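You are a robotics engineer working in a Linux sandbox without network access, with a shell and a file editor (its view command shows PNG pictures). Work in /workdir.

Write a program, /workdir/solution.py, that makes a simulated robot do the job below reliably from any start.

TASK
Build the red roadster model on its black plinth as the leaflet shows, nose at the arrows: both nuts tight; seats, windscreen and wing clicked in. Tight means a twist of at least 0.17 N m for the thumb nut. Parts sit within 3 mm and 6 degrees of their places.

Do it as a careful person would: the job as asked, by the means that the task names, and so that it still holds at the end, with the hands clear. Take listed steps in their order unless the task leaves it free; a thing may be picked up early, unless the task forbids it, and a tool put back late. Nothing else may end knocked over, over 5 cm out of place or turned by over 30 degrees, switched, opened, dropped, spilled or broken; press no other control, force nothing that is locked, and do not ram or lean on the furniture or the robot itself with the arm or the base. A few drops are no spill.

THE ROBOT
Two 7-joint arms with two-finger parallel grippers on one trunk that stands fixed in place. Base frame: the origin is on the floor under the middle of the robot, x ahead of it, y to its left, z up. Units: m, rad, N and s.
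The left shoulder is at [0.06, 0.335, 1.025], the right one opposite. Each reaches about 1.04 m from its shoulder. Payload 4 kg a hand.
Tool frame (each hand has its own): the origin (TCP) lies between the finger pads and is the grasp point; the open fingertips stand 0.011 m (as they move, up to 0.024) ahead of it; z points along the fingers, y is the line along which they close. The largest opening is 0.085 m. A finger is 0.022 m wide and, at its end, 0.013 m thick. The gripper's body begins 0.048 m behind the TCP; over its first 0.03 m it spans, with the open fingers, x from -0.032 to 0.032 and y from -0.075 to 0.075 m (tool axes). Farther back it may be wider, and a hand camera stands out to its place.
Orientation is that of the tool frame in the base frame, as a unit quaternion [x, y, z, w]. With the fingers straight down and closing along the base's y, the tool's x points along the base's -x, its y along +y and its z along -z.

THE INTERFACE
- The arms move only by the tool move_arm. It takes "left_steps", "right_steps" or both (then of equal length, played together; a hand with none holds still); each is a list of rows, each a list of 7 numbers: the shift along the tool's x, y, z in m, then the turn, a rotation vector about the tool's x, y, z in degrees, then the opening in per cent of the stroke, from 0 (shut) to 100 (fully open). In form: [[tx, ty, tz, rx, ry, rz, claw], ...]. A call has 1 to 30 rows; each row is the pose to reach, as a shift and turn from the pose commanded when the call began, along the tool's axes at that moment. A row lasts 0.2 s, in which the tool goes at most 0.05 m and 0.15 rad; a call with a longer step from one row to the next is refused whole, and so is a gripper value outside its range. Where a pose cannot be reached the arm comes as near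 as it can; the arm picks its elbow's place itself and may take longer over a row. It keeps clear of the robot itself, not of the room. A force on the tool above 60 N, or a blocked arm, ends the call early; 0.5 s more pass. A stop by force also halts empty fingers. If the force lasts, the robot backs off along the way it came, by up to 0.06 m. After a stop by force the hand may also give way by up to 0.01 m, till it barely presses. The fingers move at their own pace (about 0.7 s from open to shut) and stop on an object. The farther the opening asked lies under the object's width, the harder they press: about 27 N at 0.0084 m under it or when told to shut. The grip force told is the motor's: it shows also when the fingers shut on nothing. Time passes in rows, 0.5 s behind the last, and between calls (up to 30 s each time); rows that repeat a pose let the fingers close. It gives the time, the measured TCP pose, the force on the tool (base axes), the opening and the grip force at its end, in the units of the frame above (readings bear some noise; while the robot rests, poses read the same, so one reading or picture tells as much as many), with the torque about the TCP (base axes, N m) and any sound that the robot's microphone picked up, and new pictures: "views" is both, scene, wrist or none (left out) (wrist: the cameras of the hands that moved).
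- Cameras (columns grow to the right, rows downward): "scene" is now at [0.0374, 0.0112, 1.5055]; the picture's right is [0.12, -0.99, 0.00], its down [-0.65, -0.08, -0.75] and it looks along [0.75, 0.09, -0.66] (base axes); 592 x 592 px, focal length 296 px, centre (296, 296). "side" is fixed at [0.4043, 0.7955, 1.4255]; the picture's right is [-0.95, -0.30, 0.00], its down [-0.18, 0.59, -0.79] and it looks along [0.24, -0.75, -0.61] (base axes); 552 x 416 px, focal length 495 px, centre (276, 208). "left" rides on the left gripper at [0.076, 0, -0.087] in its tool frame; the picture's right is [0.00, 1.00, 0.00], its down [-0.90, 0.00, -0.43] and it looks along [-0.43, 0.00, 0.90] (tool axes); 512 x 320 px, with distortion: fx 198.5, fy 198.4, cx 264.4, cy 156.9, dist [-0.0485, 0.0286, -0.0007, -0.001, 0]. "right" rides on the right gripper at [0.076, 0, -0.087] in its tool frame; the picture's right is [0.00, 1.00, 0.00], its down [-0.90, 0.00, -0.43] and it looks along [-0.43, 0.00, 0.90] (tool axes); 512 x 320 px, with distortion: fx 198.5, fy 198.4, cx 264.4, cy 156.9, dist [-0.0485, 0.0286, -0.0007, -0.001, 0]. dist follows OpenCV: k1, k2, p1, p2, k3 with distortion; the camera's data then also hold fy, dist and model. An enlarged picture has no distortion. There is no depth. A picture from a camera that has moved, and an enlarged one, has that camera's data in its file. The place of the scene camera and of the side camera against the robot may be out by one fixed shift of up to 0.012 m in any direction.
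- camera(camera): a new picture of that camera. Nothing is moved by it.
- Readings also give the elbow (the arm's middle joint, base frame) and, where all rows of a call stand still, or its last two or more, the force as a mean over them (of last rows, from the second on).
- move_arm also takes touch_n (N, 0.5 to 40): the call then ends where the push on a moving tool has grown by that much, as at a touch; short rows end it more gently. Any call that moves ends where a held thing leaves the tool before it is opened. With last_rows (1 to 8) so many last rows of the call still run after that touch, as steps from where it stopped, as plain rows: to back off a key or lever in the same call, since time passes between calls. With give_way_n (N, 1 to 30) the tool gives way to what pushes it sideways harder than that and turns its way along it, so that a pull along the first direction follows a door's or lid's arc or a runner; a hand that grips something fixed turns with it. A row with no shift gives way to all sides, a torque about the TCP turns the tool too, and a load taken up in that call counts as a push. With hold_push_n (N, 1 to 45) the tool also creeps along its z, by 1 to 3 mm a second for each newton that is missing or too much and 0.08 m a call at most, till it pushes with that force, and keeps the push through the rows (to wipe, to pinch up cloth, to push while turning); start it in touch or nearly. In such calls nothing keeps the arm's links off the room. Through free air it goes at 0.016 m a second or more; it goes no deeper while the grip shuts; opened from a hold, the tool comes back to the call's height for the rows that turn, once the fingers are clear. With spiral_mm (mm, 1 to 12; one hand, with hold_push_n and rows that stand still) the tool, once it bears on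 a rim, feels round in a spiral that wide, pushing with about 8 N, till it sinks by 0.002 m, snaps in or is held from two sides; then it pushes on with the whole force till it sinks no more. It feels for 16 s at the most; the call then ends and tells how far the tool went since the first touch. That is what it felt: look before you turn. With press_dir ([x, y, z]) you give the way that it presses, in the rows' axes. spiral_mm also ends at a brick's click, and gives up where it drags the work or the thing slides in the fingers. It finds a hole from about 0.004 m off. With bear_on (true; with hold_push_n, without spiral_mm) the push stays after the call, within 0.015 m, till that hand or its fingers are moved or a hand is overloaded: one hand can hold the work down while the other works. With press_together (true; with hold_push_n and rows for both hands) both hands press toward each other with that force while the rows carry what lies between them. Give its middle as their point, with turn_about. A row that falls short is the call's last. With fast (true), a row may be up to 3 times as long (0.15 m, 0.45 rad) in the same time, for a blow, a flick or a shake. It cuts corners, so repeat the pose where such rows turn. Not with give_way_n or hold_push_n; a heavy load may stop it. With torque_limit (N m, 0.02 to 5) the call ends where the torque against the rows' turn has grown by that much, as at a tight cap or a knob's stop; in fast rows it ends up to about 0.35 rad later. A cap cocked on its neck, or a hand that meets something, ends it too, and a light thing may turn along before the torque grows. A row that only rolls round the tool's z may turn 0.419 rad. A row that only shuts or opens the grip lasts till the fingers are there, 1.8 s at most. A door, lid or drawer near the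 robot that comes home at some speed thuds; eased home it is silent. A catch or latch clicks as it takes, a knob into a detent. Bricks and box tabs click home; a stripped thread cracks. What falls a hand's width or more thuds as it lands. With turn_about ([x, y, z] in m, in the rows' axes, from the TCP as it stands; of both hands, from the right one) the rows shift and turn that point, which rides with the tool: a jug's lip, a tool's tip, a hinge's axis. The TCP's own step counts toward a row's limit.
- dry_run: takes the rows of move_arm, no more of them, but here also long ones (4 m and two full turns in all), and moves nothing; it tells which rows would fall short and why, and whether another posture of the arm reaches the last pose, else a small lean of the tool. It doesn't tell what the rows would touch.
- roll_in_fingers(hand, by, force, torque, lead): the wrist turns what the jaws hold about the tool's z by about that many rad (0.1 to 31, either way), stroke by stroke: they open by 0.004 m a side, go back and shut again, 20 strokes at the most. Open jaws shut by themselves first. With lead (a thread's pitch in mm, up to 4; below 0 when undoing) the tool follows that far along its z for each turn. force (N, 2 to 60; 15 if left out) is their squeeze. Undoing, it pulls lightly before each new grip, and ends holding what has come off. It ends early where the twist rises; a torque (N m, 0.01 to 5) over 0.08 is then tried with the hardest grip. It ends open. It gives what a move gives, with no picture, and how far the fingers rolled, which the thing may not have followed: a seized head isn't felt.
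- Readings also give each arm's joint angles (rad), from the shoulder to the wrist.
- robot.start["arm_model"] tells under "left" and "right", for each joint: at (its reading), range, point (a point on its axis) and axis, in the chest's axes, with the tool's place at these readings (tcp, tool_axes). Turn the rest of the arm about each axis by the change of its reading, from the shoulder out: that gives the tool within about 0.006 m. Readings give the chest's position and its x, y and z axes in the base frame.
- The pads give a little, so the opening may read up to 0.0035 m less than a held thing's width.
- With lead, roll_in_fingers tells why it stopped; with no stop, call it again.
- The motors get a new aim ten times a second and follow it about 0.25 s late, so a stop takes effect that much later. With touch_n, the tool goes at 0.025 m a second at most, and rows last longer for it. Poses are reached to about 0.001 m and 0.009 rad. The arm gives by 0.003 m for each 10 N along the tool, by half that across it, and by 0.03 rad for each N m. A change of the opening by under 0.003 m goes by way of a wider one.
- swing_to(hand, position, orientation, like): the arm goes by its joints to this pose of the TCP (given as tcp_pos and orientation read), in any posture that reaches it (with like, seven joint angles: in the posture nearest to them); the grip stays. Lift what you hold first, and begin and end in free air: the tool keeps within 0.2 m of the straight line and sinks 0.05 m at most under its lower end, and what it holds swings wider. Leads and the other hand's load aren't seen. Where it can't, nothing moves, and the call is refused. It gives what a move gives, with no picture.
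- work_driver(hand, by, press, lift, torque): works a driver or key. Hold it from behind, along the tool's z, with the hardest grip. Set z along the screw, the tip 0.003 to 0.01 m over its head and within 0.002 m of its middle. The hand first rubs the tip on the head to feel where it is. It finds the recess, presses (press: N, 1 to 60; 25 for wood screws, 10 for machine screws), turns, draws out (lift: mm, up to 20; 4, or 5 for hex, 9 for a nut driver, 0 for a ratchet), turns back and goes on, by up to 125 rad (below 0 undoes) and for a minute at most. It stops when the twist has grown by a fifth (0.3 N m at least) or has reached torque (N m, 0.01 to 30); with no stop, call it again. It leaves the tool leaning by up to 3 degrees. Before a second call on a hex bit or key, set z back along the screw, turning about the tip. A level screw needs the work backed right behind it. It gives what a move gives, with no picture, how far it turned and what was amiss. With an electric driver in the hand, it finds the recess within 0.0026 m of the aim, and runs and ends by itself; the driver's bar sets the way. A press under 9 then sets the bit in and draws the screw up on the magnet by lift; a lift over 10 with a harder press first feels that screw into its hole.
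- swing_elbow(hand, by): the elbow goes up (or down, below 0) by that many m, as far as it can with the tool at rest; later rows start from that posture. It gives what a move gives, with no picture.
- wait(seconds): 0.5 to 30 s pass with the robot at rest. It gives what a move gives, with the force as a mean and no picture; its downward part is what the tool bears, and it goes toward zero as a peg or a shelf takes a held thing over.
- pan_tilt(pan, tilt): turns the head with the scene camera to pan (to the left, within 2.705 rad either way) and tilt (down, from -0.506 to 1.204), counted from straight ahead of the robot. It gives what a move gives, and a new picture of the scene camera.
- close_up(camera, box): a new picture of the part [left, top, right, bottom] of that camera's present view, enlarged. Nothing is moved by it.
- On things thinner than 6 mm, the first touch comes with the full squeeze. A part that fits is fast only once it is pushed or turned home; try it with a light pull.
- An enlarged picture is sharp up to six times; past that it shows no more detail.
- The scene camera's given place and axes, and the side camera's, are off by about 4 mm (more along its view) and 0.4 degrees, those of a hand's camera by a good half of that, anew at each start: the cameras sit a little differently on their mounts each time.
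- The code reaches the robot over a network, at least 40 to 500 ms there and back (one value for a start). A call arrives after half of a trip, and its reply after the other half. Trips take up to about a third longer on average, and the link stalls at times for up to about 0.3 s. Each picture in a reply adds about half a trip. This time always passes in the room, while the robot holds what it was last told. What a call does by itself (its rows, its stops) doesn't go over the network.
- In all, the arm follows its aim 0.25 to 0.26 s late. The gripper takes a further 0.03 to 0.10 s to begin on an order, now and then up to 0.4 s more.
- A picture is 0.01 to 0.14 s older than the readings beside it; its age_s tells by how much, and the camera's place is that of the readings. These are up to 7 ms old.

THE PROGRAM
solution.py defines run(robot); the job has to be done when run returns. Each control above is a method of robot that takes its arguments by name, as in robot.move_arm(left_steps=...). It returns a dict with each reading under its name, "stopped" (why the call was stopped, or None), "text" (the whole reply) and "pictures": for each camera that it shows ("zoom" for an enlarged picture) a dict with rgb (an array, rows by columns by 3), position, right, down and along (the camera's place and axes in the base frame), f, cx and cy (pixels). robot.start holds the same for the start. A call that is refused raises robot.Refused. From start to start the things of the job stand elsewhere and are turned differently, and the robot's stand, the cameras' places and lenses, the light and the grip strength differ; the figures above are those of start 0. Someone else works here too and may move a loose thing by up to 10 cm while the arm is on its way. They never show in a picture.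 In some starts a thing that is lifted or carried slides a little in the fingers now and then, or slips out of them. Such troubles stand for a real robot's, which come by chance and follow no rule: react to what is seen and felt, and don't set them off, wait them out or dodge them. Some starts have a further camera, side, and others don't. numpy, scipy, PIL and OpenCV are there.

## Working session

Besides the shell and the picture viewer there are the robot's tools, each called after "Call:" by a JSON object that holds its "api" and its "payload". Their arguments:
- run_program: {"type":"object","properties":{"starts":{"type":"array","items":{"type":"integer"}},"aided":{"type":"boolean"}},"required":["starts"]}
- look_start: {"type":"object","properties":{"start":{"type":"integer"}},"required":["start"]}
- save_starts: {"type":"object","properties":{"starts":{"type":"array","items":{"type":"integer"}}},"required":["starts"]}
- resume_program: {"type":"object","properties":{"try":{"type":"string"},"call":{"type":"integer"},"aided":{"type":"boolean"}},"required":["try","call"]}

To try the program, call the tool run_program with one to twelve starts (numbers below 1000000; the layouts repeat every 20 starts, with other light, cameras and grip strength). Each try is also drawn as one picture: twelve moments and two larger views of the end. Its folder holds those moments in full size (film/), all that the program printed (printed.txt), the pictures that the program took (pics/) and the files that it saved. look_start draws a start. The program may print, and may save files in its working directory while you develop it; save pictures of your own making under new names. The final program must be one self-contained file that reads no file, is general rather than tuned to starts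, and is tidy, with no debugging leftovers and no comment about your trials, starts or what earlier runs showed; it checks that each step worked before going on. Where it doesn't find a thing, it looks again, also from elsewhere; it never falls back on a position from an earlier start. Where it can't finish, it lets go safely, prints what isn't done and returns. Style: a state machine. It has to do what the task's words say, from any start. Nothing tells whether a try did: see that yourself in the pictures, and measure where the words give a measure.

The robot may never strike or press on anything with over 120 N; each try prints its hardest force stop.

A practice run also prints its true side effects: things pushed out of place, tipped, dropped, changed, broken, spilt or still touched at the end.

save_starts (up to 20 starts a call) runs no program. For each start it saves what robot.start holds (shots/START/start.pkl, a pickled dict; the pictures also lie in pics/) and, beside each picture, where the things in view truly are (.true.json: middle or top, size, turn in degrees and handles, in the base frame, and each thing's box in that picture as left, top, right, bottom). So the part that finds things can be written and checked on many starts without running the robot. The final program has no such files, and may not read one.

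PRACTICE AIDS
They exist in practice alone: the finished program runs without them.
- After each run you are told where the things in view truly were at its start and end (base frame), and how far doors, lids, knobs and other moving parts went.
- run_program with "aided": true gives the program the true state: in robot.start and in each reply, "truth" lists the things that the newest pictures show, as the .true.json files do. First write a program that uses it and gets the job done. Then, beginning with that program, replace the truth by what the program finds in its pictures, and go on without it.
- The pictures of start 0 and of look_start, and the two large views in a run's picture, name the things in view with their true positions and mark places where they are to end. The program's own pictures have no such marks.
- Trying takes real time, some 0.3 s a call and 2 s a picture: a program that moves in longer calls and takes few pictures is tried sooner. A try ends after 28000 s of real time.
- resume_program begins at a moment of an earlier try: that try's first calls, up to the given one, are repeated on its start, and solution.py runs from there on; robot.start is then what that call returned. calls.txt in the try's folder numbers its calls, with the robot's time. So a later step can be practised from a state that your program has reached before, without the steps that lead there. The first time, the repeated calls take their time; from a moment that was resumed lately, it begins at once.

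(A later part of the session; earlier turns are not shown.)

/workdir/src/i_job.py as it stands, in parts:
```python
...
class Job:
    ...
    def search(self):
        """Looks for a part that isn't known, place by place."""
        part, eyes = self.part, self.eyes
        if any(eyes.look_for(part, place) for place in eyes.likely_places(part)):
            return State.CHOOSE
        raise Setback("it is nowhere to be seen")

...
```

```bash
cd /workdir; cat src/c_vision.py; cat src/f_search.py
```

```text
# ---------------------------------------------------------------------------------------------
# Pictures
# ---------------------------------------------------------------------------------------------

def camera_pose(picture):
    """The pose that the robot gives for a picture's camera: x right, y down, z ahead."""
    u, _, vt = np.linalg.svd(np.stack([picture[k] for k in ("right", "down", "along")], axis=1))
    return frame(u @ vt, 1000 * np.asarray(picture["position"], float))


def sample(image, uv):
    flat = uv.reshape(-1, 2).astype(np.float32)
    padded = np.vstack([flat, np.zeros((-len(flat) % 1000, 2), np.float32)]).reshape(-1, 1000, 2)
    values = cv2.remap(image, padded, None, cv2.INTER_LINEAR, borderMode=cv2.BORDER_CONSTANT)
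    return values.reshape(padded.size // 2, -1)[:len(flat)].reshape(*uv.shape[:-1], -1)


def stitch(tiles):
    """One picture from overlapping close-ups of the same view, evened out in brightness."""
    if len(tiles) == 1:
        return tiles[0]
    f, size = max(tile["f"] for tile in tiles), np.array(tiles[0]["rgb"].shape[1::-1])
    centres = np.array([(tile["cx"], tile["cy"]) for tile in tiles])
    scales = np.array([[f / tile["f"]] for tile in tiles])
    centre = (centres * scales).max(axis=0)
    whole = tuple(np.ceil(centre + ((size - centres) * scales).max(axis=0)).astype(int))
    ramps = [np.minimum(np.arange(n), np.arange(n)[::-1]).clip(0.01, 12) for n in size]
    feather = np.outer(ramps[1], ramps[0]).astype(np.float32)
    total, weights = np.zeros((*whole[::-1], 3), np.float32), np.zeros(whole[::-1], np.float32)
    for tile, own, scale in zip(tiles, centres, scales):
        warp = np.c_[scale * np.eye(2), centre - 0.5 - scale * (own - 0.5)]
        rgb = cv2.warpAffine(tile["rgb"].astype(np.float32), warp, whole, flags=cv2.INTER_CUBIC,
                             borderMode=cv2.BORDER_REPLICATE)
        weight = cv2.warpAffine(feather, warp, whole)
        both = (weight > 1) & (weights > 1)
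        if both.any():
            rgb *= (total[both] / weights[both, None]).mean() / max(rgb[both].mean(), 1)
        total += rgb * weight[..., None]
        weights += weight
    gaps = weights < 1e-3
    rgb = total / np.maximum(weights, 1e-3)[..., None]
    nearest = distance_transform_edt(gaps, return_distances=False, return_indices=True)
    return dict(tiles[0], rgb=rgb[tuple(nearest)].clip(0), f=f, cx=centre[0], cy=centre[1])


class Slack:
    """Small unknown steps along and about three axes, each expected within its spread."""

    def __init__(self, *spread):
        self.spread, self.x = np.maximum(spread, 0.001), np.zeros(6)


class Loose:
    """A pose known but for some slack; its joints are (slack, the frame that it counts in)."""

    def __init__(self, start, *joints):
        self.start, self.joints = start, list(joints)

    @property
    def pose(self):
        pose = self.start
        for slack, pivot in self.joints:
            pose = pivot @ step(slack.x) @ inverse(pivot) @ pose
        return pose

    def rates(self, points, gradients, slacks):
        """How fast points that ride along climb their gradients with each of some slacks."""
        rates = np.zeros((len(points), len(slacks), 6))
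        for slack, pivot in self.joints:
            if slack in slacks:
                moments = np.radians(np.cross(points - pivot[:3, 3], gradients))
                rates[:, slacks.index(slack)] = np.c_[gradients @ pivot[:3, :3],
                                                      moments @ pivot[:3, :3]]
        return rates.reshape(len(points), -1)


class Body(Loose):
    """A shape to be fitted; a fit tells which edge points show, and the share that are met."""

    def __init__(self, shape, start, *joints):
        super().__init__(start, *joints)
        self.shape, self.seen, self.score = shape, [], 0.0

    @property
    def count(self):
        return len(self.seen)

    @property
    def worth(self):
        """The score, marked down where few edge points show."""
        return self.score * self.count / (self.count + 10)


class View(Loose):
    """An enlarged picture. Its screens are the (shape, pose) that may hide what is looked for."""

    def __init__(self, picture, mount):
        given = camera_pose(picture)
        super().__init__(given, (mount, given))
        self.rgb, self.screens, self.maps, self.colours = picture["rgb"], [], {}, None
        self.f, self.centre = picture["f"], np.array([picture["cx"], picture["cy"]]) - 0.5
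        self.limits = np.array(self.rgb.shape[1::-1]) - 1
        tones = cv2.GaussianBlur(np.log(self.rgb.astype(np.float32) + 25), (0, 0), 0.9)
        light = tones.mean(axis=2, keepdims=True)
        tones = light + 2 * (tones - light)
        self.slopes = [cv2.Sobel(tones, -1, dx, 1 - dx, scale=0.125) for dx in (1, 0)]
        self.grain = float(np.median(np.linalg.norm(self.slopes[0], axis=2)))

    def pixels(self, local):
        """Where points given in the camera's frame show."""
        return local[..., :2] / np.maximum(local[..., 2:], 1.0) * self.f + self.centre

    def project(self, points):
        return self.pixels(carry(inverse(self.pose), points))

    def on_level(self, uv, height):
        """The points at a given height that show at some pixels."""
        uv, pose = np.asarray(uv, float), self.pose
        rays = np.concatenate([(uv - self.centre) / self.f, np.ones_like(uv[..., :1])], axis=-1)
        rays, eye = rays @ pose[:3, :3].T, pose[:3, 3]
        return eye + rays * (height - eye[2]) / np.minimum(rays[..., 2:], -1e-6)

    def shows(self, uv, margin=3):
        return np.all((uv >= margin) & (uv <= self.limits - margin), axis=-1)

    def edges(self, shape, pose, most=10000):
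        """The edge points in this picture of a shape at a pose, thinned out to so many."""
        corners = self.project(carry(pose, shape.bounds))
        if np.any(corners.max(0) < 0) or np.any(corners.min(0) > self.limits):
            return shape.no_edges
        edges = shape.edges_seen(pose, self.pose[:3, 3], self.screens, most)
        return edges.pick(self.shows(self.project(carry(pose, edges.points))))

    def trace(self, edges, pose):
        """The pixels of edge points, the directions across them, and how those go with a shift."""
        camera = self.pose
        to_camera = inverse(camera) @ pose
        local = carry(to_camera, edges.points)
        uv = self.pixels(local)
        along = unit(self.pixels(carry(to_camera, edges.points + 0.1 * edges.tangent)) - uv)
        across = along[:, ::-1] * [1, -1]
        gradients = np.c_[across, -(across * local[:, :2]).sum(1) / local[:, 2]]
        return uv, across, self.f / local[:, 2:] * gradients @ camera[:3, :3].T

    def strength(self, uv, across):
        """How strongly the picture changes across a direction, and not along it."""
        dx, dy = self.slopes if uv is None else (sample(slope, uv) for slope in self.slopes)
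        nx, ny = across[..., :1], across[..., 1:]
        return np.maximum(np.linalg.norm(dx * nx + dy * ny, axis=-1)
                          - np.linalg.norm(dx * ny - dy * nx, axis=-1), 0)

    def clarity(self, strength):
        """An edge's strength as a figure from 0 to 1."""
        return strength ** 2 / (strength ** 2 + (0.035 + 1.5 * self.grain) ** 2)

    def edges_near(self, uv, across, reach):
        """For each point, the offsets (px) and clarities of the best edges on a line across."""
        offsets = np.arange(-np.ceil(reach) - 1, np.ceil(reach) + 1.1, 0.5)
        line = uv[:, None] + offsets[:, None] * across[:, None]
        aside = 1.5 * across[:, None, ::-1] * [1, -1]
        level = np.mean([self.strength(line + k * aside, across[:, None]) for k in (-1, 1)], axis=0)
        before, here, after = level[:, :-4], level[:, 2:-2], level[:, 4:]
        peak = (here >= level[:, 1:-3]) & (here > level[:, 3:-1])
        finer = np.clip(0.5 * (after - before) / np.maximum(2 * here - before - after, 1e-9), -1, 1)
        best = np.argsort(-np.where(peak, here, 0), axis=1)[:, :5]
        return (np.take_along_axis(offsets[2:-2] + finer, best, 1),
                np.take_along_axis(np.where(peak, self.clarity(here), 0), best, 1))

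    def edge_maps(self, slack):
        """For each of eight directions, the clearest edge within `slack` px of each pixel."""
        if "sharp" not in self.maps:
            ways = circle((0, 0, 0), 1, n=16)[:8, :2].astype(np.float32)
            self.maps["sharp"] = [(255 * self.clarity(self.strength(None, way))).astype(np.uint8)
                                  for way in ways]
        if slack not in self.maps:
            disc = cv2.getStructuringElement(cv2.MORPH_ELLIPSE, (2 * slack + 1,) * 2)
            wide = (cv2.dilate(sharp, disc) for sharp in self.maps["sharp"])
            self.maps[slack] = np.stack([cv2.GaussianBlur(one, (0, 0), slack / 2) for one in wide])
        return self.maps[slack]

    def cells(self, poses, points):
        """The rows and columns at which some points of a thing show in each of many poses."""
        poses = (inverse(self.pose) @ poses).astype(np.float32)
        local = points.astype(np.float32) @ poses[:, :3, :3].swapaxes(1, 2) + poses[:, None, :3, 3]
        uv = np.rint(self.pixels(local)).clip(0, self.limits).astype(int)
        return uv[..., 1], uv[..., 0]

    def rate(self, edges, pose, poses, slack):
        """How well edges seen at one pose are met, within `slack` mm, at each of many near it."""
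        _, across, gradients = self.trace(edges, pose)
        ways = np.rint(np.arctan2(across[:, 1], across[:, 0]) / np.pi * 8).astype(int) % 8
        scale = np.median(np.linalg.norm(gradients, axis=1))
        maps = self.edge_maps(int(np.clip(round(0.7 * slack * scale), 1, 8)))
        return maps[(ways, *self.cells(poses, edges.points))] @ edges.weight / 255


def align(bodies, views, slacks, reach):
    """Sets the slacks so that the bodies' edges lie on those within `reach` mm in the views."""
    spread = np.concatenate([slack.spread for slack in slacks])
    for wide in (reach, max(reach / 2.5, 0.8), 0.8):
        rows = []
        for (number, body), view in itertools.product(enumerate(bodies), views):
            pose = body.pose
            edges = view.edges(body.shape, pose)
            if len(edges.index) < 3:
                continue
            points = carry(pose, edges.points)
            uv, across, gradients = view.trace(edges, pose)
            scale = np.linalg.norm(gradients, axis=1)
            rates = body.rates(points, gradients, slacks) - view.rates(points, gradients, slacks)
            rows.append((*view.edges_near(uv, across, max(wide * np.median(scale), 3)), rates,
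                         scale[:, None], edges.weight, edges.points, np.full(len(uv), number)))
        if not rows:
            return
        offsets, clarity, rates, scale, weight, seen, owner = map(np.concatenate, zip(*rows))
        x = np.concatenate([slack.x for slack in slacks])
        noise, misses = np.hypot(0.15 * scale, 0.5), offsets
        for blur in np.geomspace(wide / 1.6, wide / 5, 8):
            belief = clarity * np.exp(-0.5 * (misses / np.hypot(blur * scale, 0.5)) ** 2)
            belief *= 0.1 * weight[:, None] / noise ** 2 / (belief.sum(1, keepdims=True) + 0.15)
            change = np.linalg.solve((rates.T * belief.sum(1)) @ rates + np.diag(spread ** -2.0),
                                     rates.T @ (belief * offsets).sum(1) - x / spread ** 2)
            misses = offsets - (rates @ change)[:, None]
        for slack, six in zip(slacks, (x + change).reshape(-1, 6)):
            slack.x = six
    met = (clarity * np.exp(-0.5 * (misses / (2 * noise)) ** 2)).max(axis=1)
    for number, body in enumerate(bodies):
        own = owner == number
        body.seen, body.score = seen[own], met[own] @ weight[own] / max(weight[own].sum(), 1)


def fit_near(shape, views, pose, spread, pivot, reach=2.0):
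    """Fits a shape close to a given pose; `spread` counts in the frame `pivot`."""
    slack = Slack(*spread)
    body = Body(shape, pose, (slack, pivot))
    align([body], views, [slack], reach)
    return body


def fit_around(shape, views, pose, spread, pivot, leeway, gain=1.04):
    """Like fit_near, but takes a step up to `leeway` where that betters the fit by `gain`."""
    near = fit_near(shape, views, pose, spread, pivot)
    lever = np.linalg.norm(carry(inverse(pivot) @ pose, shape.skin), axis=1).mean()
    spans = np.array(leeway, float) * np.repeat([1, np.radians(lever)], 3)
    slack = max(1.2, (np.prod(2 * spans[spans > 0]) / 12000) ** (1 / np.count_nonzero(spans)))
    steps = np.array(list(itertools.product(*(
        np.linspace(-limit, limit, 2 * int(np.ceil(span / slack)) + 1)
        for limit, span in zip(leeway, spans)))))
    moves = np.tile(np.eye(4), (len(steps), 1, 1))
    moves[:, :3, :3] = Rotation.from_rotvec(steps[:, 3:], degrees=True).as_matrix()
    moves[:, :3, 3] = steps[:, :3]
    poses, ratings = pivot @ moves @ inverse(pivot) @ pose, np.zeros(len(moves))
    for view in views:
        edges = view.edges(shape, pose, 250)
        if len(edges.index) >= 10:
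            ratings += view.rate(edges, pose, poses, slack)
    far = best_fit(
        fit_near(shape, views, start, spread, start @ inverse(pose) @ pivot, max(2.0, slack))
        for start in distinct(poses, ratings, shape, 3, 2.5))
    return far if far.worth > gain * near.worth else near


def best_fit(fits):
    return max(fits, key=lambda fit: fit.worth)


def distinct(poses, ratings, shape, count, distance):
    """The best rated poses that lie some distance from each other."""
    marks = shape.centre + np.vstack([np.diag(shape.size), -np.diag(shape.size)]) / 2
    order = np.argsort(-ratings)[:2000]
    places = marks @ poses[order, :3, :3].swapaxes(1, 2) + poses[order, None, :3, 3]
    chosen = []
    while len(order) and len(chosen) < count:
        chosen.append(poses[order[0]])
        far = np.linalg.norm(places - places[0], axis=2).max(axis=1) > distance
        order, places = order[far], places[far]
    return chosen


# ---------------------------------------------------------------------------------------------
# Finding things
# ---------------------------------------------------------------------------------------------

# Each colour, lit and shaded, against the board's wood: logs of lightness, red/green, blue/green.
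TINTS = np.array([(WOOD, 0.05, 0, 0), (WOOD, -0.3, 0.02, -0.03), (GREY, 0.05, -0.13, 0.26),
                  (GREY, -0.25, -0.08, 0.2), (DARK, -0.75, -0.13, 0.27), (DARK, -1.2, 0, 0.1),
                  (RED, -0.75, 1.25, 0.2), (RED, -1, 0.7, 0), (RED, -0.3, 0.5, 0.25),
                  (ORANGE, -0.3, 0.28, -0.24), (ORANGE, -0.9, 0.3, -0.3),
                  (BROWN, -0.2, 0.11, -0.07), (BROWN, -0.9, 0.18, -0.08)])
PITCH = 3.0


def colours(view, bare):
    """The colour of each pixel, judged against bare spots of the board, or else the grey table."""
    logs = np.log(cv2.GaussianBlur(view.rgb.astype(np.float32), (0, 0), 1.0) + 6)
    tints = logs @ np.float32([[0.1, 1, 0], [0.1, -1, -1], [0.1, 0, 1]])
    uv = view.project(bare)
    samples = (TINTS[:, 1:] * (0.3, 1, 1)).astype(np.float32)
    if view.shows(uv).sum() > 10:
        tints -= np.median(sample(tints, uv[view.shows(uv)]), axis=0)
    else:
        tints -= np.median(tints, axis=(0, 1)) - samples[TINTS[:, 0] == GREY][0]
    misses = [((tints - tint) ** 2).sum(axis=2) for tint in samples]
    return TINTS[:, 0].astype(np.uint8)[np.argmin(misses, axis=0)]


def grown(mask, pixels):
    disc = cv2.getStructuringElement(cv2.MORPH_ELLIPSE, (2 * int(abs(pixels) + 0.5) + 1,) * 2)
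    return (cv2.dilate if pixels > 0 else cv2.erode)(mask.astype(np.uint8), disc) > 0


def blots(mask):
    """The outlines of the patches of a mask, largest first."""
    found = cv2.findContours(mask.astype(np.uint8), cv2.RETR_EXTERNAL, cv2.CHAIN_APPROX_SIMPLE)[0]
    return [contour[:, 0] for contour in sorted(found, key=cv2.contourArea, reverse=True)]


def patches(mask, gap):
    """The middles of the patches of a mask, largest first; a patch may have gaps."""
    numbers = cv2.connectedComponents(grown(mask, gap / 2).astype(np.uint8))[1][mask]
    pixels, areas = np.argwhere(mask)[:, ::-1], np.bincount(numbers)
    return np.reshape([pixels[numbers == number].mean(axis=0)
                       for number in np.argsort(-areas) if areas[number] > 60], (-1, 2))


def changed(view, before):
    """Where a view differs from an earlier one of the same camera, in the same window."""
    now, then = (np.log(cv2.GaussianBlur(each.rgb.astype(np.float32), (0, 0), 1.5) + 15)
                 for each in (view, before))
    differs = abs(now - then - np.median(now - then, axis=(0, 1))).max(axis=2) > 0.2
    return grown(grown(differs, -1), 1)


def dark_slabs(view, length, width):
    """The poses of all level dark rectangles in a view, if they have a given size."""
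    light, eye = view.rgb.mean(axis=2), view.pose[:3, 3]
    for share in (0.5, 0.4, 0.62, 0.3, 0.75):
        thin = 0.012 * view.f
        for blot in blots(grown(grown(light < share * np.median(light), -thin), thin))[:8]:
            rim = view.on_level(blot, eye[2] - 1000)[:, :2].astype(np.float32)
            middle, sides, angle = cv2.minAreaRect(rim)
            scale = length / max(*sides, 1)
            if (0.4 < scale < 1.3 and 0.9 < scale * min(sides) / width < 1.2
                    and cv2.contourArea(rim) > 0.8 * np.prod(sides)):
                top = eye + scale * np.r_[middle - eye[:2], -1000]
                yield shift(*top) @ turn(z=angle + 90 * (sides[1] > sides[0]))


def expected_colours(view):
    """The colours that the known things would give a view, on a ground of wood."""
    expected = np.full(view.colours.shape, WOOD, np.uint8)
    solids = [(carry(pose, solid.points), solid.colour)
              for thing, pose in view.screens for solid in thing.solids]
    for points, colour in sorted(solids, key=lambda solid: solid[0][:, 2].max()):
        rim = cv2.convexHull(view.project(points).clip(-9999, 9999).astype(np.int32))
        cv2.fillConvexPoly(expected, rim, colour)
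    return expected


def unexplained(view, shape, scale):
    """Where a view has the colours of a shape, and no known thing accounts for them."""
    expected = expected_colours(view)
    own = {solid.colour for solid in shape.solids} - {CHROME} or {GREY, DARK}
    return np.any([(view.colours == colour) & ~grown(np.isin(expected, (colour, CHROME)), 4 * scale)
                   for colour in own], axis=0)


def strays(view, before, shape, outline):
    """The pixels at which a shape may lie that isn't known, the likeliest first.

    On the board that is wherever its colours show. Beside it, where anything may stand, the view
    must also differ from an earlier one.
    """
    hidden, once_hidden = (grown(expected_colours(each) != WOOD, 8) for each in (view, before))
    board = np.zeros(hidden.shape, np.uint8)
    cv2.fillConvexPoly(board, view.project(outline).astype(np.int32), 1)
    odd = grown(board, -12) | (changed(view, before) & ~once_hidden)
    return patches(odd & unexplained(view, shape, 1.6) & ~hidden, shape.size.max() / 2)


def attitudes(shape, downs, turns=1, pitch=PITCH):
    """The turns that bring one of a shape's directions down, with any heading."""
    count = int(np.ceil(np.pi * shape.size.max() / (1.3 * pitch) / turns))
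    tilts = [turn(*bend(down + (1e-4, 0, 0), -UP)) for down in np.array(downs, float)]
    headings = [turn(z=360 * k / count / turns) for k in range(count)]
    return (yaw @ tilt for tilt in tilts for yaw in headings)


def stable_sides(shape):
    """The directions that point down when a shape lies freely on a level."""
    planes = ConvexHull(shape.hull).equations
    normals, heights = planes[:, :3], -planes @ np.r_[shape.core.mean(axis=0), 1]
    lowest = np.where(normals @ normals.T > 0.85, heights, np.inf).argmin(axis=1)
    return normals[lowest == np.arange(len(normals))]


def all_sides(count=300):
    z = np.linspace(-1, 1, count)
    around = np.arange(count) * np.pi * (3 - np.sqrt(5))
    return np.c_[np.sqrt(1 - z * z) * np.cos(around), np.sqrt(1 - z * z) * np.sin(around), z]


def crowded(shape, pose, view, error):
    """Whether a shape would take up the room of a thing known in a view."""
    return any(overlap(shape, pose, thing, at, error)
               for thing, at in view.screens if not thing.slotted)


def placings(shape, views, turns, low, high, pitch):
    """For each of some turns of a shape, the places at which its core keeps to its colours.

    Space is carved by these colours in all views. Yields, square by square of the board, the
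    shares of the core that lie in what is left, the turn, and the places.
    """
    rim = np.linalg.norm(shape.size) * np.array([0.5, 0.5, 0]) + 3 * pitch
    axes = [np.arange(a, b, pitch) for a, b in zip(low - rim, high + rim + (0, 0, 2 * rim[0]))]
    axes[2] = axes[2][:int(150 / pitch)]
    space = np.stack(np.meshgrid(*axes, indexing="ij", copy=False), axis=-1, dtype=np.float32)
    hint = np.zeros(space.shape[:3], np.float32)
    for view in views:
        scale = view.f / np.linalg.norm(view.pose[:3, 3] - (low + high) / 2)
        blur = pitch * scale / 1.5
        chart = grown(unexplained(view, shape, scale), blur) + 0.5
        chart = np.minimum(chart * grown(view.colours != WOOD, blur), 1).astype(np.float32)
        hint += (sample(chart - 0.5, view.project(space))[..., 0] + 0.5) / len(views)
    inside = np.all((space[..., :2] >= low[:2]) & (space[..., :2] <= high[:2]), axis=-1)
    spots = np.flatnonzero(inside & maximum_filter(hint > 0.7, 5))
    space, strides = space.reshape(-1, 3), np.array(hint.strides) // hint.itemsize
    anchor = shape.core[np.linalg.norm(shape.core - shape.centre, axis=1).argmin()]
    levels = space[spots, 2]
    for pose in turns:
        pose = pose @ shift(*-anchor)
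        under = carry(pose, shape.hull)[:, 2].min()
        heights = levels + under
        left = spots[(heights >= low[2] - pitch / 2) & (heights < high[2] + pitch / 2)]
        total = np.zeros(len(left), np.float32)
        for k, offset in enumerate(np.rint(carry(pose, shape.core) / pitch).astype(int) @ strides):
            total = total + hint.take(left + offset, mode="clip")
            keep = total >= 0.8 * k - 0.6
            left, total = left[keep], total[keep]
            if not len(left):
                break
        places = space[left].astype(float)
        places[:, 2] = np.clip(places[:, 2] + under, low[2], high[2]) - under
        squares = (places[:, :2] // 100) @ (1, 100)
        for own in (squares == square for square in np.unique(squares)):
            yield total[own] / len(shape.core), pose, places[own]


def scan(shape, views, turns, low, high, count, pitch=PITCH):
    """The likeliest poses, by colours and then by edges, of a shape between two corners.

    The corners bound its middle on the level, and its underside in height.
    """
    groups, found, ratings = placings(shape, views, turns, low, high, pitch), [], []
    for shares, pose, places in heapq.nlargest(900, groups, key=lambda group: group[0].max()):
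        poses = np.tile(pose, (len(places), 1, 1))
        poses[:, :3, 3] += places
        middle, rating = poses[shares.argmax()], np.zeros(len(poses))
        for view in views:
            edges = view.edges(shape, middle, 150)
            if len(edges.index) >= 10:
                rating += view.rate(edges, middle, poses, pitch) / (edges.weight.sum() + 5)
        best = np.argsort(-rating * shares)[:10]
        found.append(poses[best])
        ratings.append((rating * shares)[best])
    best = distinct(np.vstack(found), np.concatenate(ratings), shape, 5 * count, 8) if found else []
    free = (pose for pose in best if not crowded(shape, pose, views[0], 2 * pitch))
    return itertools.islice(free, count)


def board_outline(view, plinth):
    """The corners of the board, which is the wood that shows round the plinth."""
    level = plinth.pose @ inverse(plinth.kind.rest)
    ring = carry(level, (plinth.shape.skin * (1.08, 1.2, 0))[plinth.shape.skin[:, 2] < 0])
    wood = grown(grown(colours(view, ring) == WOOD, -3), 3)
    numbers = cv2.connectedComponents(wood.astype(np.uint8))[1]
    touched = np.bincount(numbers[view.cells(np.eye(4)[None], ring)].ravel()) > len(ring) / 20
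    board = wood & np.isin(numbers, np.flatnonzero(touched))
    rim = view.on_level(np.vstack(blots(board)), level[2, 3])
    corners = cv2.boxPoints(cv2.minAreaRect(rim[:, :2].astype(np.float32)))
    return np.c_[corners, np.full(4, level[2, 3])]


def find_upright(kinds, view, low, high):
    """Fits of some kinds of parts as they may stand on the board, the most telling first."""
    fits = []
    for kind in kinds:
        shape = kind.laid_out
        for pose in scan(shape, [view], attitudes(shape, [-UP], kind.turns), low, high, 6):
            fit = fit_near(shape, [view], pose, (4, 4, 0.1, 0.05, 0.05, 4), pose, 3.5)
            if fit.worth > 0.5:
                fits.append((kind, fit))
    return sorted(fits, key=lambda found: -(found[1].score - 0.45) * found[1].count)


def search_box(shape, point):
    """The corners between which to look for a shape that may have fallen near a point."""
    half = max(70, shape.size.max() / 2.5)
    return point - (half, half, 32), point + (half, half, 70)


def find_anyhow(kind, views, low, high):
    """The best fit of a kind of part that may stand, lie on a side or lean on something."""
    shape, best = kind.shape, Body(kind.shape, np.eye(4))
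    coarse = max(PITCH, shape.size.max() / 36)
    for downs, pitch in (([-UP], PITCH), (stable_sides(shape), coarse), (all_sides(), coarse)):
        for pose in scan(shape, views, attitudes(shape, downs, 1, pitch), low, high, 10, pitch):
            for reach in (pitch + 2, 2.0):
                middle = pose @ shift(*shape.centre)
                fit = fit_near(shape, views, pose, (4, 4, 4, 6, 6, 6), middle, reach)
                pose = fit.pose
            if (fit.worth > 1.03 * best.worth and carry(pose, shape.hull)[:, 2].min() > low[2] - 3
                    and not crowded(shape, pose, views[0], 3)):
                best = fit
        if best.worth > 0.7:
            break
    return best
```

```bash
cd /workdir; cat src/e_kit.py; cat dev/log.py; cat dev/tail.py; cat dev/build.py; cat dev/off.py
```

```text
# ---------------------------------------------------------------------------------------------
# The parts, how they are held and where they belong
# ---------------------------------------------------------------------------------------------

X, Y, Z = (1, 0, 0), (0, 1, 0), (0, 0, 1)


@dataclass
class Grip:
    """A place for the fingers' ends on a part: the way they close, and its width there.

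    The fingers come open by `play`. They may come at a cant, about a line `pivot` behind their
    ends, which the part then follows.
    """
    at: tuple
    closing: tuple
    width: float
    cants: tuple = (0,)
    play: float = 10.0
    pivot: float = 12.0

    def tool(self, roll, flip, deeper=0.0):
        """The tool's pose on the part; it comes from above, or rolled about the closing line."""
        top = X if self.closing == Z else Z
        approach = unit(np.cross(self.closing, np.cross(self.closing, top)))
        square = frame(np.c_[np.cross(self.closing, approach), self.closing, approach], self.at)
        return square @ turn(y=roll) @ turn(z=flip) @ shift(z=deeper - fingertip(self.width))


@dataclass(eq=False)
class Kind:
    """A sort of part.

    grips serve to fit it; spares serve only to pick it up when it has fallen over. rest is its
    pose over the spot where it is laid out, and so many turns about its z look alike.
    """
    name: str
    shape: Shape
    grips: list = field(default_factory=list)
    spares: list = field(default_factory=list)
    rest: np.ndarray = field(default_factory=shift)
    turns: int = 1
    rolls: bool = False
    stand: Shape = None

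    @property
    def likenesses(self):
        return [turn(z=360 * k / self.turns) for k in range(self.turns)]

    def laid_out(self):
        """The shape that stands on the spot where it is laid out."""
        solids = [Solid(carry(self.rest, each.points), each.colour, each.radius)
                  for each in self.shape.solids]
        marks = [Mark(carry(self.rest, each.points), each.normal) for each in self.shape.marks]
        return Shape(solids + (self.stand.solids if self.stand else []), marks)

    def righted(self, pose):
        """Of the poses that look alike when a thing can roll, the most upright one."""
        return pose @ turn(y=self.rolls * heading(pose[2, [2, 0]]))


@dataclass(eq=False)
class Part:
    """A part with its seat on its host, into which it sinks by `depth`.

    It comes down over its berth, which lies beside the seat where it would rub on its way, and
    goes in with its bias. It rides with its base, which is the arm that holds it, or its host
    once it is fitted. `seen` are the points of it that showed when it was last measured, and
    `tight` tells that its catch has taken or its thread is run home.
    """
    name: str
    kind: Kind
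    host: "Part" = None
    seat: np.ndarray = None
    depth: float = 0.0
    clicks: bool = False
    thread: float = 0.0
    berth: tuple = (0, 0)
    bias: tuple = (0, 0)
    base: object = None
    offset: np.ndarray = None
    seen: np.ndarray = None
    last_seen: np.ndarray = None
    tight: bool = False

    @property
    def shape(self):
        return self.kind.shape

    @property
    def known(self):
        return self.offset is not None

    @property
    def pose(self):
        return self.offset if self.base is None else self.base.pose @ self.offset

    @property
    def centre(self):
        return carry(self.pose, self.shape.centre)

    @property
    def fitted(self):
        return self.host is None or self.base is self.host

    @property
    def target(self):
        return self.host.pose @ self.seat

    @property
    def height(self):
        """How far it is above its seat."""
        return (inverse(self.target) @ self.pose)[2, 3]

    @property
    def on_stud(self):
        return self.thread and self.height < self.thread + 1.5 and self.off_seat(self.height) < 2.5

    def off_seat(self, height=0.0):
        """How far, on average, what is seen of it is from its place at a height over the seat."""
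        pose, goal = self.pose, self.target @ shift(z=height)
        points = self.shape.hull if self.seen is None or not len(self.seen) else self.seen
        points = [(0, 0, 0), (0, 0, 15)] if self.thread else points
        points = points * np.array(Y) if self.kind.rolls else points
        return np.linalg.norm(carry(pose, points) - carry(goal, points)) / np.sqrt(len(points))

    def put(self, pose, base=None):
        self.base, self.offset = base, pose if base is None else inverse(base.pose) @ pose

    def forget(self):
        if self.known:
            self.last_seen, self.base, self.offset = self.centre, None, None


def flank_kind(name, side):
    cants = (0, 4, 7, 9, 11, 13, 15, 18)
    closing = tuple(unit((0, 1, side * 0.065)))
    return Kind(name, flank_shape(side),
                [Grip((x, side * 51.5, 17), closing, 12.3, cants) for x in (-4, 0, -8)],
                [Grip((x, side * 47, top / 2), Z, top)
                 for x, top in ((48, 44), (-52, 46), (25, 42))]
                + [Grip((x, side * 43.5, 22), Y, 32) for x in (48, -52)])


def roadster():
    """The plinth, and the parts in the order of the leaflet."""
    plinth = Part("plinth", Kind("plinth", plinth_shape(), rest=shift(z=11.6)))
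    pan = Kind("floor pan", pan_shape(), [Grip((x, 0, 7), Y, 44) for x in (49, -55)],
               [Grip((x, 0, 8), Y, 55.5) for x in (128, -120)])
    wheels = Kind("wheel set", wheels_shape(), [Grip((0, 54.4, 5), Y, 15)],
                  [Grip((0, y, 0), X, width) for y, width in ((0, 12), (54.4, 44))],
                  shift(z=21.9), turns=2, rolls=True)
    dashboard = Kind("dashboard", dashboard_shape(), [Grip((0, y, 28), X, 14) for y in (-3, -25)],
                     [Grip((0, y, 21.4), Z, 43) for y in (0, -30, 30)]
                     + [Grip((0, -20, 12), X, 14)])
    console = Kind("centre console", console_shape(),
                   [Grip((x, 0, 8), Y, 12) for x in (-3, -14, 12)],
                   [Grip((x, 0, top / 2), Z, top) for x, top in ((20, 20.7), (-16, 17))]
                   + [Grip((0, 0, 7), X, 49.7), Grip((16, 0, 8), Y, 12)])
    seat = Kind("seat", seat_shape(), [Grip((-10, 0, z), Y, 28.8) for z in (29, 25)],
                [Grip((9, 0, 5.3), Z, 10.6), Grip((1.2, 0, 5), X, 35), Grip((6, 0, 5), Y, 28.8),
                 Grip((-11.7, 0, 26), X, 11)])
    bonnet = Kind("bonnet", bonnet_shape(), [Grip((x, 0, 4), Y, 56) for x in (-10, -35, 15)]
                  + [Grip((-26, 0, 25.5), way, 25.8) for way in (Y, X)],
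                  [Grip((x, 0, top / 2), Z, top) for x, top in ((3, 24), (-50, 22))])
    deck = Kind("rear deck", deck_shape(), [Grip((x, 0, 5), Y, 56) for x in (8, 32, -20)],
                [Grip((x, 0, top / 2), Z, top) for x, top in ((-2, 28), (-25, 27))])
    nut = Kind("thumb nut", nut_shape(), [Grip((0, 0, 2), Y, 24.5)], [Grip((8, 0, 5.2), Z, 10.3)],
               turns=12)
    windscreen = Kind("windscreen", windscreen_shape(),
                      [Grip((2.5 - 0.75 * z, 0, z), (0.8, 0, 0.6), 2, (0, 11.5), 5.5, 5)
                       for z in (14, 17)],
                      [Grip((-7.5, y, 13.2), (-0.6, 0, 0.8), 34.5) for y in (32, -32)]
                      + [Grip((-7.3, y, 13), (0.8, 0, 0.6), 2) for y in (32, -32)],
                      shift(z=10.4) @ turn(y=-5.2), stand=windscreen_stand_shape())
    wing = Kind("wing", wing_shape(), [Grip((0, 0, z), X, 21.7) for z in (-11, -8)],
                [Grip((0, 34, -2), X, 21.7), Grip((0, 32, -2), Z, 4), Grip((0, 0, -20), Y, 5)],
                shift(z=29.9), turns=2, stand=wing_stand_shape())
    hoop = Kind("roll hoop", hoop_shape(),
                [Grip((0, y, z), X, 4.8) for y, z in ((23.5, -14), (17, -5.5))],
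                [Grip((0, 20, -24), Y, 4.8), Grip((0, 0, -22), Y, 44.8)],
                shift(z=36.4), turns=2, stand=hoop_stand_shape())
    pan = Part("floor pan", pan, plinth, shift(0.35, 0, 6.1), 65)
    dashboard = Part("dashboard", dashboard, pan, shift(26.6, 0, 4), 8.4, berth=(-1.5, 0))
    deck = Part("rear deck", deck, pan, shift(-94, 0, 24.95), 40.2)
    return plinth, [
        pan,
        Part("front wheel set", wheels, pan, shift(91.4, 0, 15.95), 12),
        Part("rear wheel set", wheels, pan, shift(-88.1, 0, 15.95), 12),
        dashboard,
        Part("centre console", console, pan, shift(-7.65, 0, 4), 7),
        Part("left seat", seat, pan, shift(-20, 24, 4), 6, clicks=True),
        Part("right seat", seat, pan, shift(-20, -24, 4), 6, clicks=True),
        Part("bonnet", bonnet, pan, shift(92.5, 0, 24.95), 40.2, berth=(0.8, 0), bias=(0.8, 0)),
        deck,
        Part("front nut", nut, plinth, shift(66.9, 0, 60.8), 10.4, thread=6.4),
        Part("rear nut", nut, plinth, shift(-66.9, 0, 60.8), 10.4, thread=6.4),
        *(Part(name, flank_kind(name, side), pan, shift(0.85, side * 1.0, 4), 9.3,
               berth=(1.6, side * 2.5), bias=(0.3, side * 0.5))
          for name, side in (("left flank", 1), ("right flank", -1))),
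        Part("windscreen", windscreen, dashboard, shift(0, 0, 43.3), 10, clicks=True),
        Part("wing", wing, deck, shift(-33.3, 0, 43.15), 12, clicks=True),
        Part("roll hoop", hoop, deck, shift(46.5, 0, 46.55), 12),
    ]
# ---- development only: logging
import pickle, time, sys, os
np.set_printoptions(precision=2, suppress=True, linewidth=200)
DEV = dict(n=0, calls=0, tag='', t0=time.time())
def overlay(view, items, name):
    im = np.ascontiguousarray(np.clip(view.rgb, 0, 255).astype(np.uint8))
    for k, (shape, pose) in enumerate(items):
        e = view.edges(shape, pose)
        if not len(e.index): continue
        for p, r in zip(view.project(carry(pose, e.points)), e.rim):
            cv2.circle(im, tuple(int(round(a * 16)) for a in p), 8, ((0, 255, 0) if r else (0, 200, 255)) if k == 0 else (255, 0, 255), -1, cv2.LINE_AA, 4)
    cv2.imwrite(name + '.jpg', im[..., ::-1])
def shape_name(s):
    for k, v in DEV.get('shapes', {}).items():
        if v is s: return k
    if s.size.max() > 500: return 'slab'
    return 'palm' if s is palm_shape() else float(2 * np.abs(s.solids[0].points[:, 1]).min())
def dump_view(view, name, **extra):
    pickle.dump(dict(png=cv2.imencode('.png', np.clip(view.rgb, 0, 255).astype(np.uint8))[1], given=view.start, mount=step(view.joints[0][0].x),
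                     f=view.f, centre=view.centre, screens=[(shape_name(s), p) for s, p in view.screens if s.size.max() < 500], **extra), open(name + '.pkl', 'wb'))
_call = Link.call
def _logged(self, control, **k):
    r = _call(self, control, **k); DEV['calls'] += 1; DEV['time'] = r.get('time_s', 0)
    if control not in ('close_up', 'camera', 'pan_tilt'):
        side = k.get('hand') or ('left' if 'left_steps' in k else 'right')
        odd = [l for l in r['text'].splitlines() if not l.startswith(('left_', 'right_', 'chest', 'head', 'time_s', 'left joints', 'right joints'))]
        odd = [l.replace("the force on the tool changed by as much as was asked; the commanded pose now lies on the row's line, as far along as the tool got", 'TOUCH') for l in odd]
        opts = ' '.join('%s=%s' % (a, b) for a, b in k.items() if not a.endswith('_steps') and a not in ('hand', 'press_dir'))
        F = np.array(r[side + '_contact_force']); job = DEV.get('job'); h = ''
        if job and job.part.base in job.work.arms and abs(job.part.height) < 30 and job.part.off_seat(job.part.height) < 10: h = 'gap %s' % as_step(inverse(job.part.target) @ job.part.pose)
        loud = odd or opts or np.linalg.norm(F) > 2.5
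        print('   %s#%d %s %s' % (' ' if loud else '.', DEV['calls'], side[0], opts), (1000 * np.array(r[side + '_tcp_pos'])).round(1), 'F', F, 'M', r[side + '_moment'], 'open %.1f' % (1000 * r[side + '_opening']), h, *odd, '' if loud and control != 'swing_to' and 'reach' not in r['text'] else 'J%s' % np.degrees(r[side + '_joint angles']).round().astype(int).tolist())
    return r
Link.call = _logged
def note(views, body, prior, pivot, others=(), **extra):
    DEV['n'] += 1; name = 'f%03d_%s' % (DEV['n'], DEV['tag'].replace(' ', '_'))
    for k, v in enumerate(views):
        if v.rgb.shape[1] > 1300 and getattr(v, 'dumped', None): continue
        overlay(v, [(body.shape, body.pose), *others], name + '_%d' % k)
        if not getattr(v, 'dumped', None): dump_view(v, name + '_%d' % k, pose=body.pose, prior=prior, pivot=pivot, shape=shape_name(body.shape), **extra); v.dumped = name
    print('  %s %s %.2f/%d moved' % (name, shape_name(body.shape), body.score, body.count), as_step(inverse(pivot) @ body.pose @ inverse(prior) @ pivot))
_around = fit_around
def fit_around(shape, views, pose, spread, pivot, leeway, *gain):
    f = _around(shape, views, pose, spread, pivot, leeway, *gain)
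    if leeway[0] != 3 or leeway[2] or f.score < 0.65: note(views, f, pose, pivot, spread=spread, leeway=leeway)
    return f
_anyhow = find_anyhow
def find_anyhow(kind, views, low, high):
    f = _anyhow(kind, views, low, high); note(views, f, shift(), shift(), low=low, high=high, anyhow=True); return f
_car = Surveyor.measure_car
def _measure_car(self, part, views, body):
    before, prior = self.work.plinth.pose, body.pose; bodies = _car(self, part, views, body)
    note(views, body, prior, prior, [(b.shape, b.pose) for b in bodies.values()])
    print('    car moved', as_step(inverse(before) @ self.work.plinth.pose)[:3], 'vs target', as_step(inverse(part.target) @ body.pose), 'off %.1f' % part.off_seat(part.height if part.base else 0),
          'mean %.2f' % mean_score(bodies.values()), 'low', ['%s %.2f/%d' % (p.name, b.score, b.count) for p, b in bodies.items() if b.count > 40 and b.score < 0.55])
    return bodies
Surveyor.measure_car = _measure_car
_stock = Surveyor.take_stock
def _take_stock(self):
    before = {p: p.pose for p in self.work.parts if p.known}; view = _stock(self)
    print('  stock: missing', [p.name for p in self.work.parts if not p.known], 'changed', [(p.name, p.centre.round().tolist(), round(heading(p.pose[:3, 0]))) for p in self.work.parts if p.known and before and not p.fitted and (p not in before or apart(before[p], p.pose)[0] > 3)])
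    return view
_strays = strays
def strays(view, before, shape, outline):
    r = _strays(view, before, shape, outline); print('  strays', view.on_level(r[:6], outline[0, 2] + 10)[:, :2].round().tolist()); return r
Surveyor.take_stock = _take_stock
def _state(name):
    method = getattr(Job, name)
    def logged(self):
        DEV['job'] = self; w = self.work
        if 'shapes' not in DEV:
            DEV['shapes'] = {p.kind.name: p.shape for p in (w.plinth, *w.parts)}
            DEV['shapes'].update({p.kind.name + ' stand': p.kind.stand for p in w.parts if p.kind.stand})
        if name != 'choose': print(' >', name, '#%d' % DEV['calls'], '%.0fs' % DEV.get('time', 0), '%.0fs real' % (time.time() - DEV['t0']))
        DEV['tag'] = self.part.name + '_' + name
        try: nxt = method(self)
        except Setback as e: DEV.setdefault('setbacks', []).append('%s/%s: %s' % (self.part.name, name, str(e)[:60])); raise
        if name == 'choose':
            print('==', self.part.name, '->', nxt.name, '%.0fs real' % (time.time() - DEV['t0']))
            if nxt is State.APPROACH:
                g = self.grasp; print('   grasp', g.arm.name, 'cost %.2f' % g.cost, g.grip.at, 'play', g.grip.play, 'cant', g.cant, 'lean', attitude(self.part.pose @ g.entry)[0].round(), attitude(self.part.target @ inverse(g.hold))[0].round())
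        if name == 'survey': print('   plinth', as_step(w.plinth.pose), [a.camera.mount.x for a in w.arms])
        return nxt
    setattr(Job, name, logged)
for _s in State:
    if _s is not State.DONE: _state(_s.name.lower())
_fitcar = Surveyor.fit_car
def _fit_car(self, views, part=None, *fits):
    bodies = _fitcar(self, views, part, *fits)
    if part is None:
        b = list(bodies.values()); note(views, b[0], b[0].start, b[0].start, [(x.shape, x.pose) for x in b[1:]])
        print('    whole car', ['%s %.2f/%d' % (p.name, b.score, b.count) for p, b in bodies.items()])
    elif mean_score(bodies.values()) < 0.45: print('    LOW car mean %.2f' % mean_score(bodies.values()))
    return bodies
Surveyor.fit_car = _fit_car
_best = Surveyor.take_best
def _take_best(self, arm, tools, gain):
    ok = _best(self, arm, tools, gain)
    if not ok: print('    NO VANTAGE for', arm.name)
    return ok
Surveyor.take_best = _take_best
_run = run
def run(robot):
    import contextlib, traceback
    with open('log.txt', 'w', buffering=1) as f, contextlib.redirect_stdout(f):
        try: _run(robot)
        except Exception: traceback.print_exc(file=f)
    print(''.join(open('log.txt').readlines()[-1:])[-200:], DEV.get('setbacks', [])[:6], '%.0fs real' % (time.time() - DEV['t0']))
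"""python3 dev/build.py [tail files...]: concatenates src/* (and dev tails) into solution.py"""
import sys,glob,re
def source():
    s=''
    for f in sorted(glob.glob('/workdir/src/[a-z]_*')):
        t=open(f).read()
        if f.endswith('.tpl'): t=t.replace('$','')
        s+=t
    return s
if __name__=='__main__':
    s=source()
    for f in sys.argv[1:]: s+='\n\n'+open('/workdir/dev/'+f).read()
    compile(s,'solution.py','exec'); open('/workdir/solution.py','w').write(s); print(len(s.splitlines()),'lines')
"""offline helpers: the program's namespace, and views dumped by log.py"""
import sys,pickle,glob,numpy as np,cv2
sys.path.insert(0,'/workdir/dev'); import build
exec(compile(build.source(),'sol','exec'),globals())
np.set_printoptions(precision=2,suppress=True,linewidth=200)
PL,PARTS=roadster(); SHAPES={p.kind.name:p.shape for p in (PL,*PARTS)}; SHAPES.update({p.kind.name+' stand':p.kind.stand for p in PARTS if p.kind.stand})
KINDS={p.kind.name:p.kind for p in (PL,*PARTS)}
def shp(n): return SHAPES[n] if n in SHAPES else palm_shape() if n=='palm' else fingers_shape(round(n))
def loadv(f):
    d=pickle.load(open(f,'rb')); g=d['given']; m=Slack(*[2.5]*3,*[0.3]*3); m.x=as_step(d['mount'])
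    v=View(dict(rgb=cv2.imdecode(d['png'],1),f=d['f'],cx=d['centre'][0]+.5,cy=d['centre'][1]+.5,right=g[:3,0],down=g[:3,1],along=g[:3,2],position=g[:3,3]/1000),m)
    v.screens=[(shp(n),p) for n,p in d['screens']]; return v,d
def overlay(view, items, name):
    im = np.ascontiguousarray(np.clip(view.rgb, 0, 255).astype(np.uint8))
    for k, (shape, pose) in enumerate(items):
        e = view.edges(shape, pose)
        if not len(e.index): continue
        for p, r in zip(view.project(carry(pose, e.points)), e.rim):
            cv2.circle(im, tuple(int(round(a * 16)) for a in p), 8, ((0, 255, 0) if r else (0, 200, 255)) if k == 0 else (255, 0, 255), -1, cv2.LINE_AA, 4)
    cv2.imwrite(name, im[..., ::-1])
```

```bash
cd /workdir; grep -h -A3 "_release " runs/019_*/log.txt | grep -E "_release " | awk '{print}' | python3 -c "
import sys,re
import numpy as np
for l in sys.stdin:
    m=re.search(r'moved \[(.*)\]',l)
    v=np.array(m.group(1).split(),float)
    if abs(v[:3]).max()>1.5 or abs(v[3:]).max()>2: print(l.rstrip())
"; grep -c "gone into" runs/01[5-9]_*/log.txt | grep -v ":0"
```

```text
  f029_rear_wheel_set_release wheel set 0.62/615 moved [ 0.95  0.28 -0.08  0.05 -3.8   0.3 ]
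  f030_rear_wheel_set_release wheel set 0.66/628 moved [ 0.2   0.12 -0.3   0.    2.59  0.21]
  f099_left_flank_release left flank 0.66/459 moved [ 2.07  0.32 -0.98 -1.41 -1.71  0.13]
  f015_front_wheel_set_release wheel set 0.71/605 moved [ 0.13 -0.15 -0.07 -0.07 -2.03 -0.07]
  f037_centre_console_release centre console 0.75/87 moved [-1.74 -0.01  1.35 -0.07  1.11  0.29]
  f018_front_wheel_set_release wheel set 0.72/586 moved [ 0.7  -0.11  0.04 -0.12 -3.22 -0.2 ]
  f085_rear_nut_release thumb nut 0.67/276 moved [-0.55  0.41  0.28  0.07 -2.05 -0.04]
  f095_left_flank_release left flank 0.62/487 moved [ 0.56 -0.47 -1.74 -1.75  0.36 -0.11]
  f091_left_flank_release left flank 0.60/406 moved [ 1.52 -0.98  2.01 -1.13  3.19 -0.48]
  f095_left_flank_release left flank 0.69/455 moved [ 1.16 -0.06 -1.6  -0.3   0.49 -0.51]
  f014_front_wheel_set_release wheel set 0.75/554 moved [ 0.87  0.03 -0.13  0.02 -4.95 -0.02]
  f022_rear_wheel_set_release wheel set 0.72/596 moved [-0.04  0.06  0.15  0.15 -2.03 -0.06]
  f014_front_wheel_set_release wheel set 0.67/583 moved [ 0.68  0.24 -0.28 -0.33 -2.45 -0.12]
  f021_rear_wheel_set_release wheel set 0.64/627 moved [-0.09  0.31 -0.37 -0.16 -2.31 -0.18]
  f037_centre_console_release centre console 0.78/82 moved [-4.96  0.13  5.67  0.06 -1.43  0.34]
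  f041_centre_console_release centre console 0.76/82 moved [-4.47 -0.14  5.27 -0.03 -1.11  0.41]
  f021_rear_wheel_set_release wheel set 0.61/626 moved [ 0.88  0.08  0.21 -0.11 -4.15 -0.03]
  f022_rear_wheel_set_release wheel set 0.70/627 moved [-0.1  -0.15 -0.07 -0.1   2.47 -0.04]
  f037_centre_console_release centre console 0.67/102 moved [-1.66  0.48  1.02  0.08  0.12  0.4 ]
  f081_rear_nut_release thumb nut 0.69/276 moved [-0.83  0.3   1.21 -0.15 -2.17  0.01]
  f100_right_flank_release right flank 0.66/388 moved [ 0.62  0.66  1.97  0.58  0.41 -0.25]
  f014_front_wheel_set_release wheel set 0.67/583 moved [ 0.7  -0.13  1.07 -0.08 -3.67 -0.08]
  f040_centre_console_release centre console 0.76/93 moved [-1.56  0.12  0.81 -0.01  0.73  0.19]
  f100_left_flank_release left flank 0.64/473 moved [ 0.68 -0.59 -1.72 -1.8   0.09 -0.39]
  f021_rear_wheel_set_release wheel set 0.65/620 moved [ 0.2   0.13  0.42 -0.04 -2.11  0.09]
  f118_roll_hoop_release roll hoop 0.76/222 moved [-0.24 -0.34  0.48  0.18  2.8   0.07]
runs/016_start100/log.txt:9
runs/016_start101/log.txt:4
runs/016_start102/log.txt:2
runs/016_start105/log.txt:7
runs/016_start106/log.txt:2
runs/016_start107/log.txt:9
runs/019_start121/log.txt:1
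runs/019_start125/log.txt:1
runs/019_start128/log.txt:2
```

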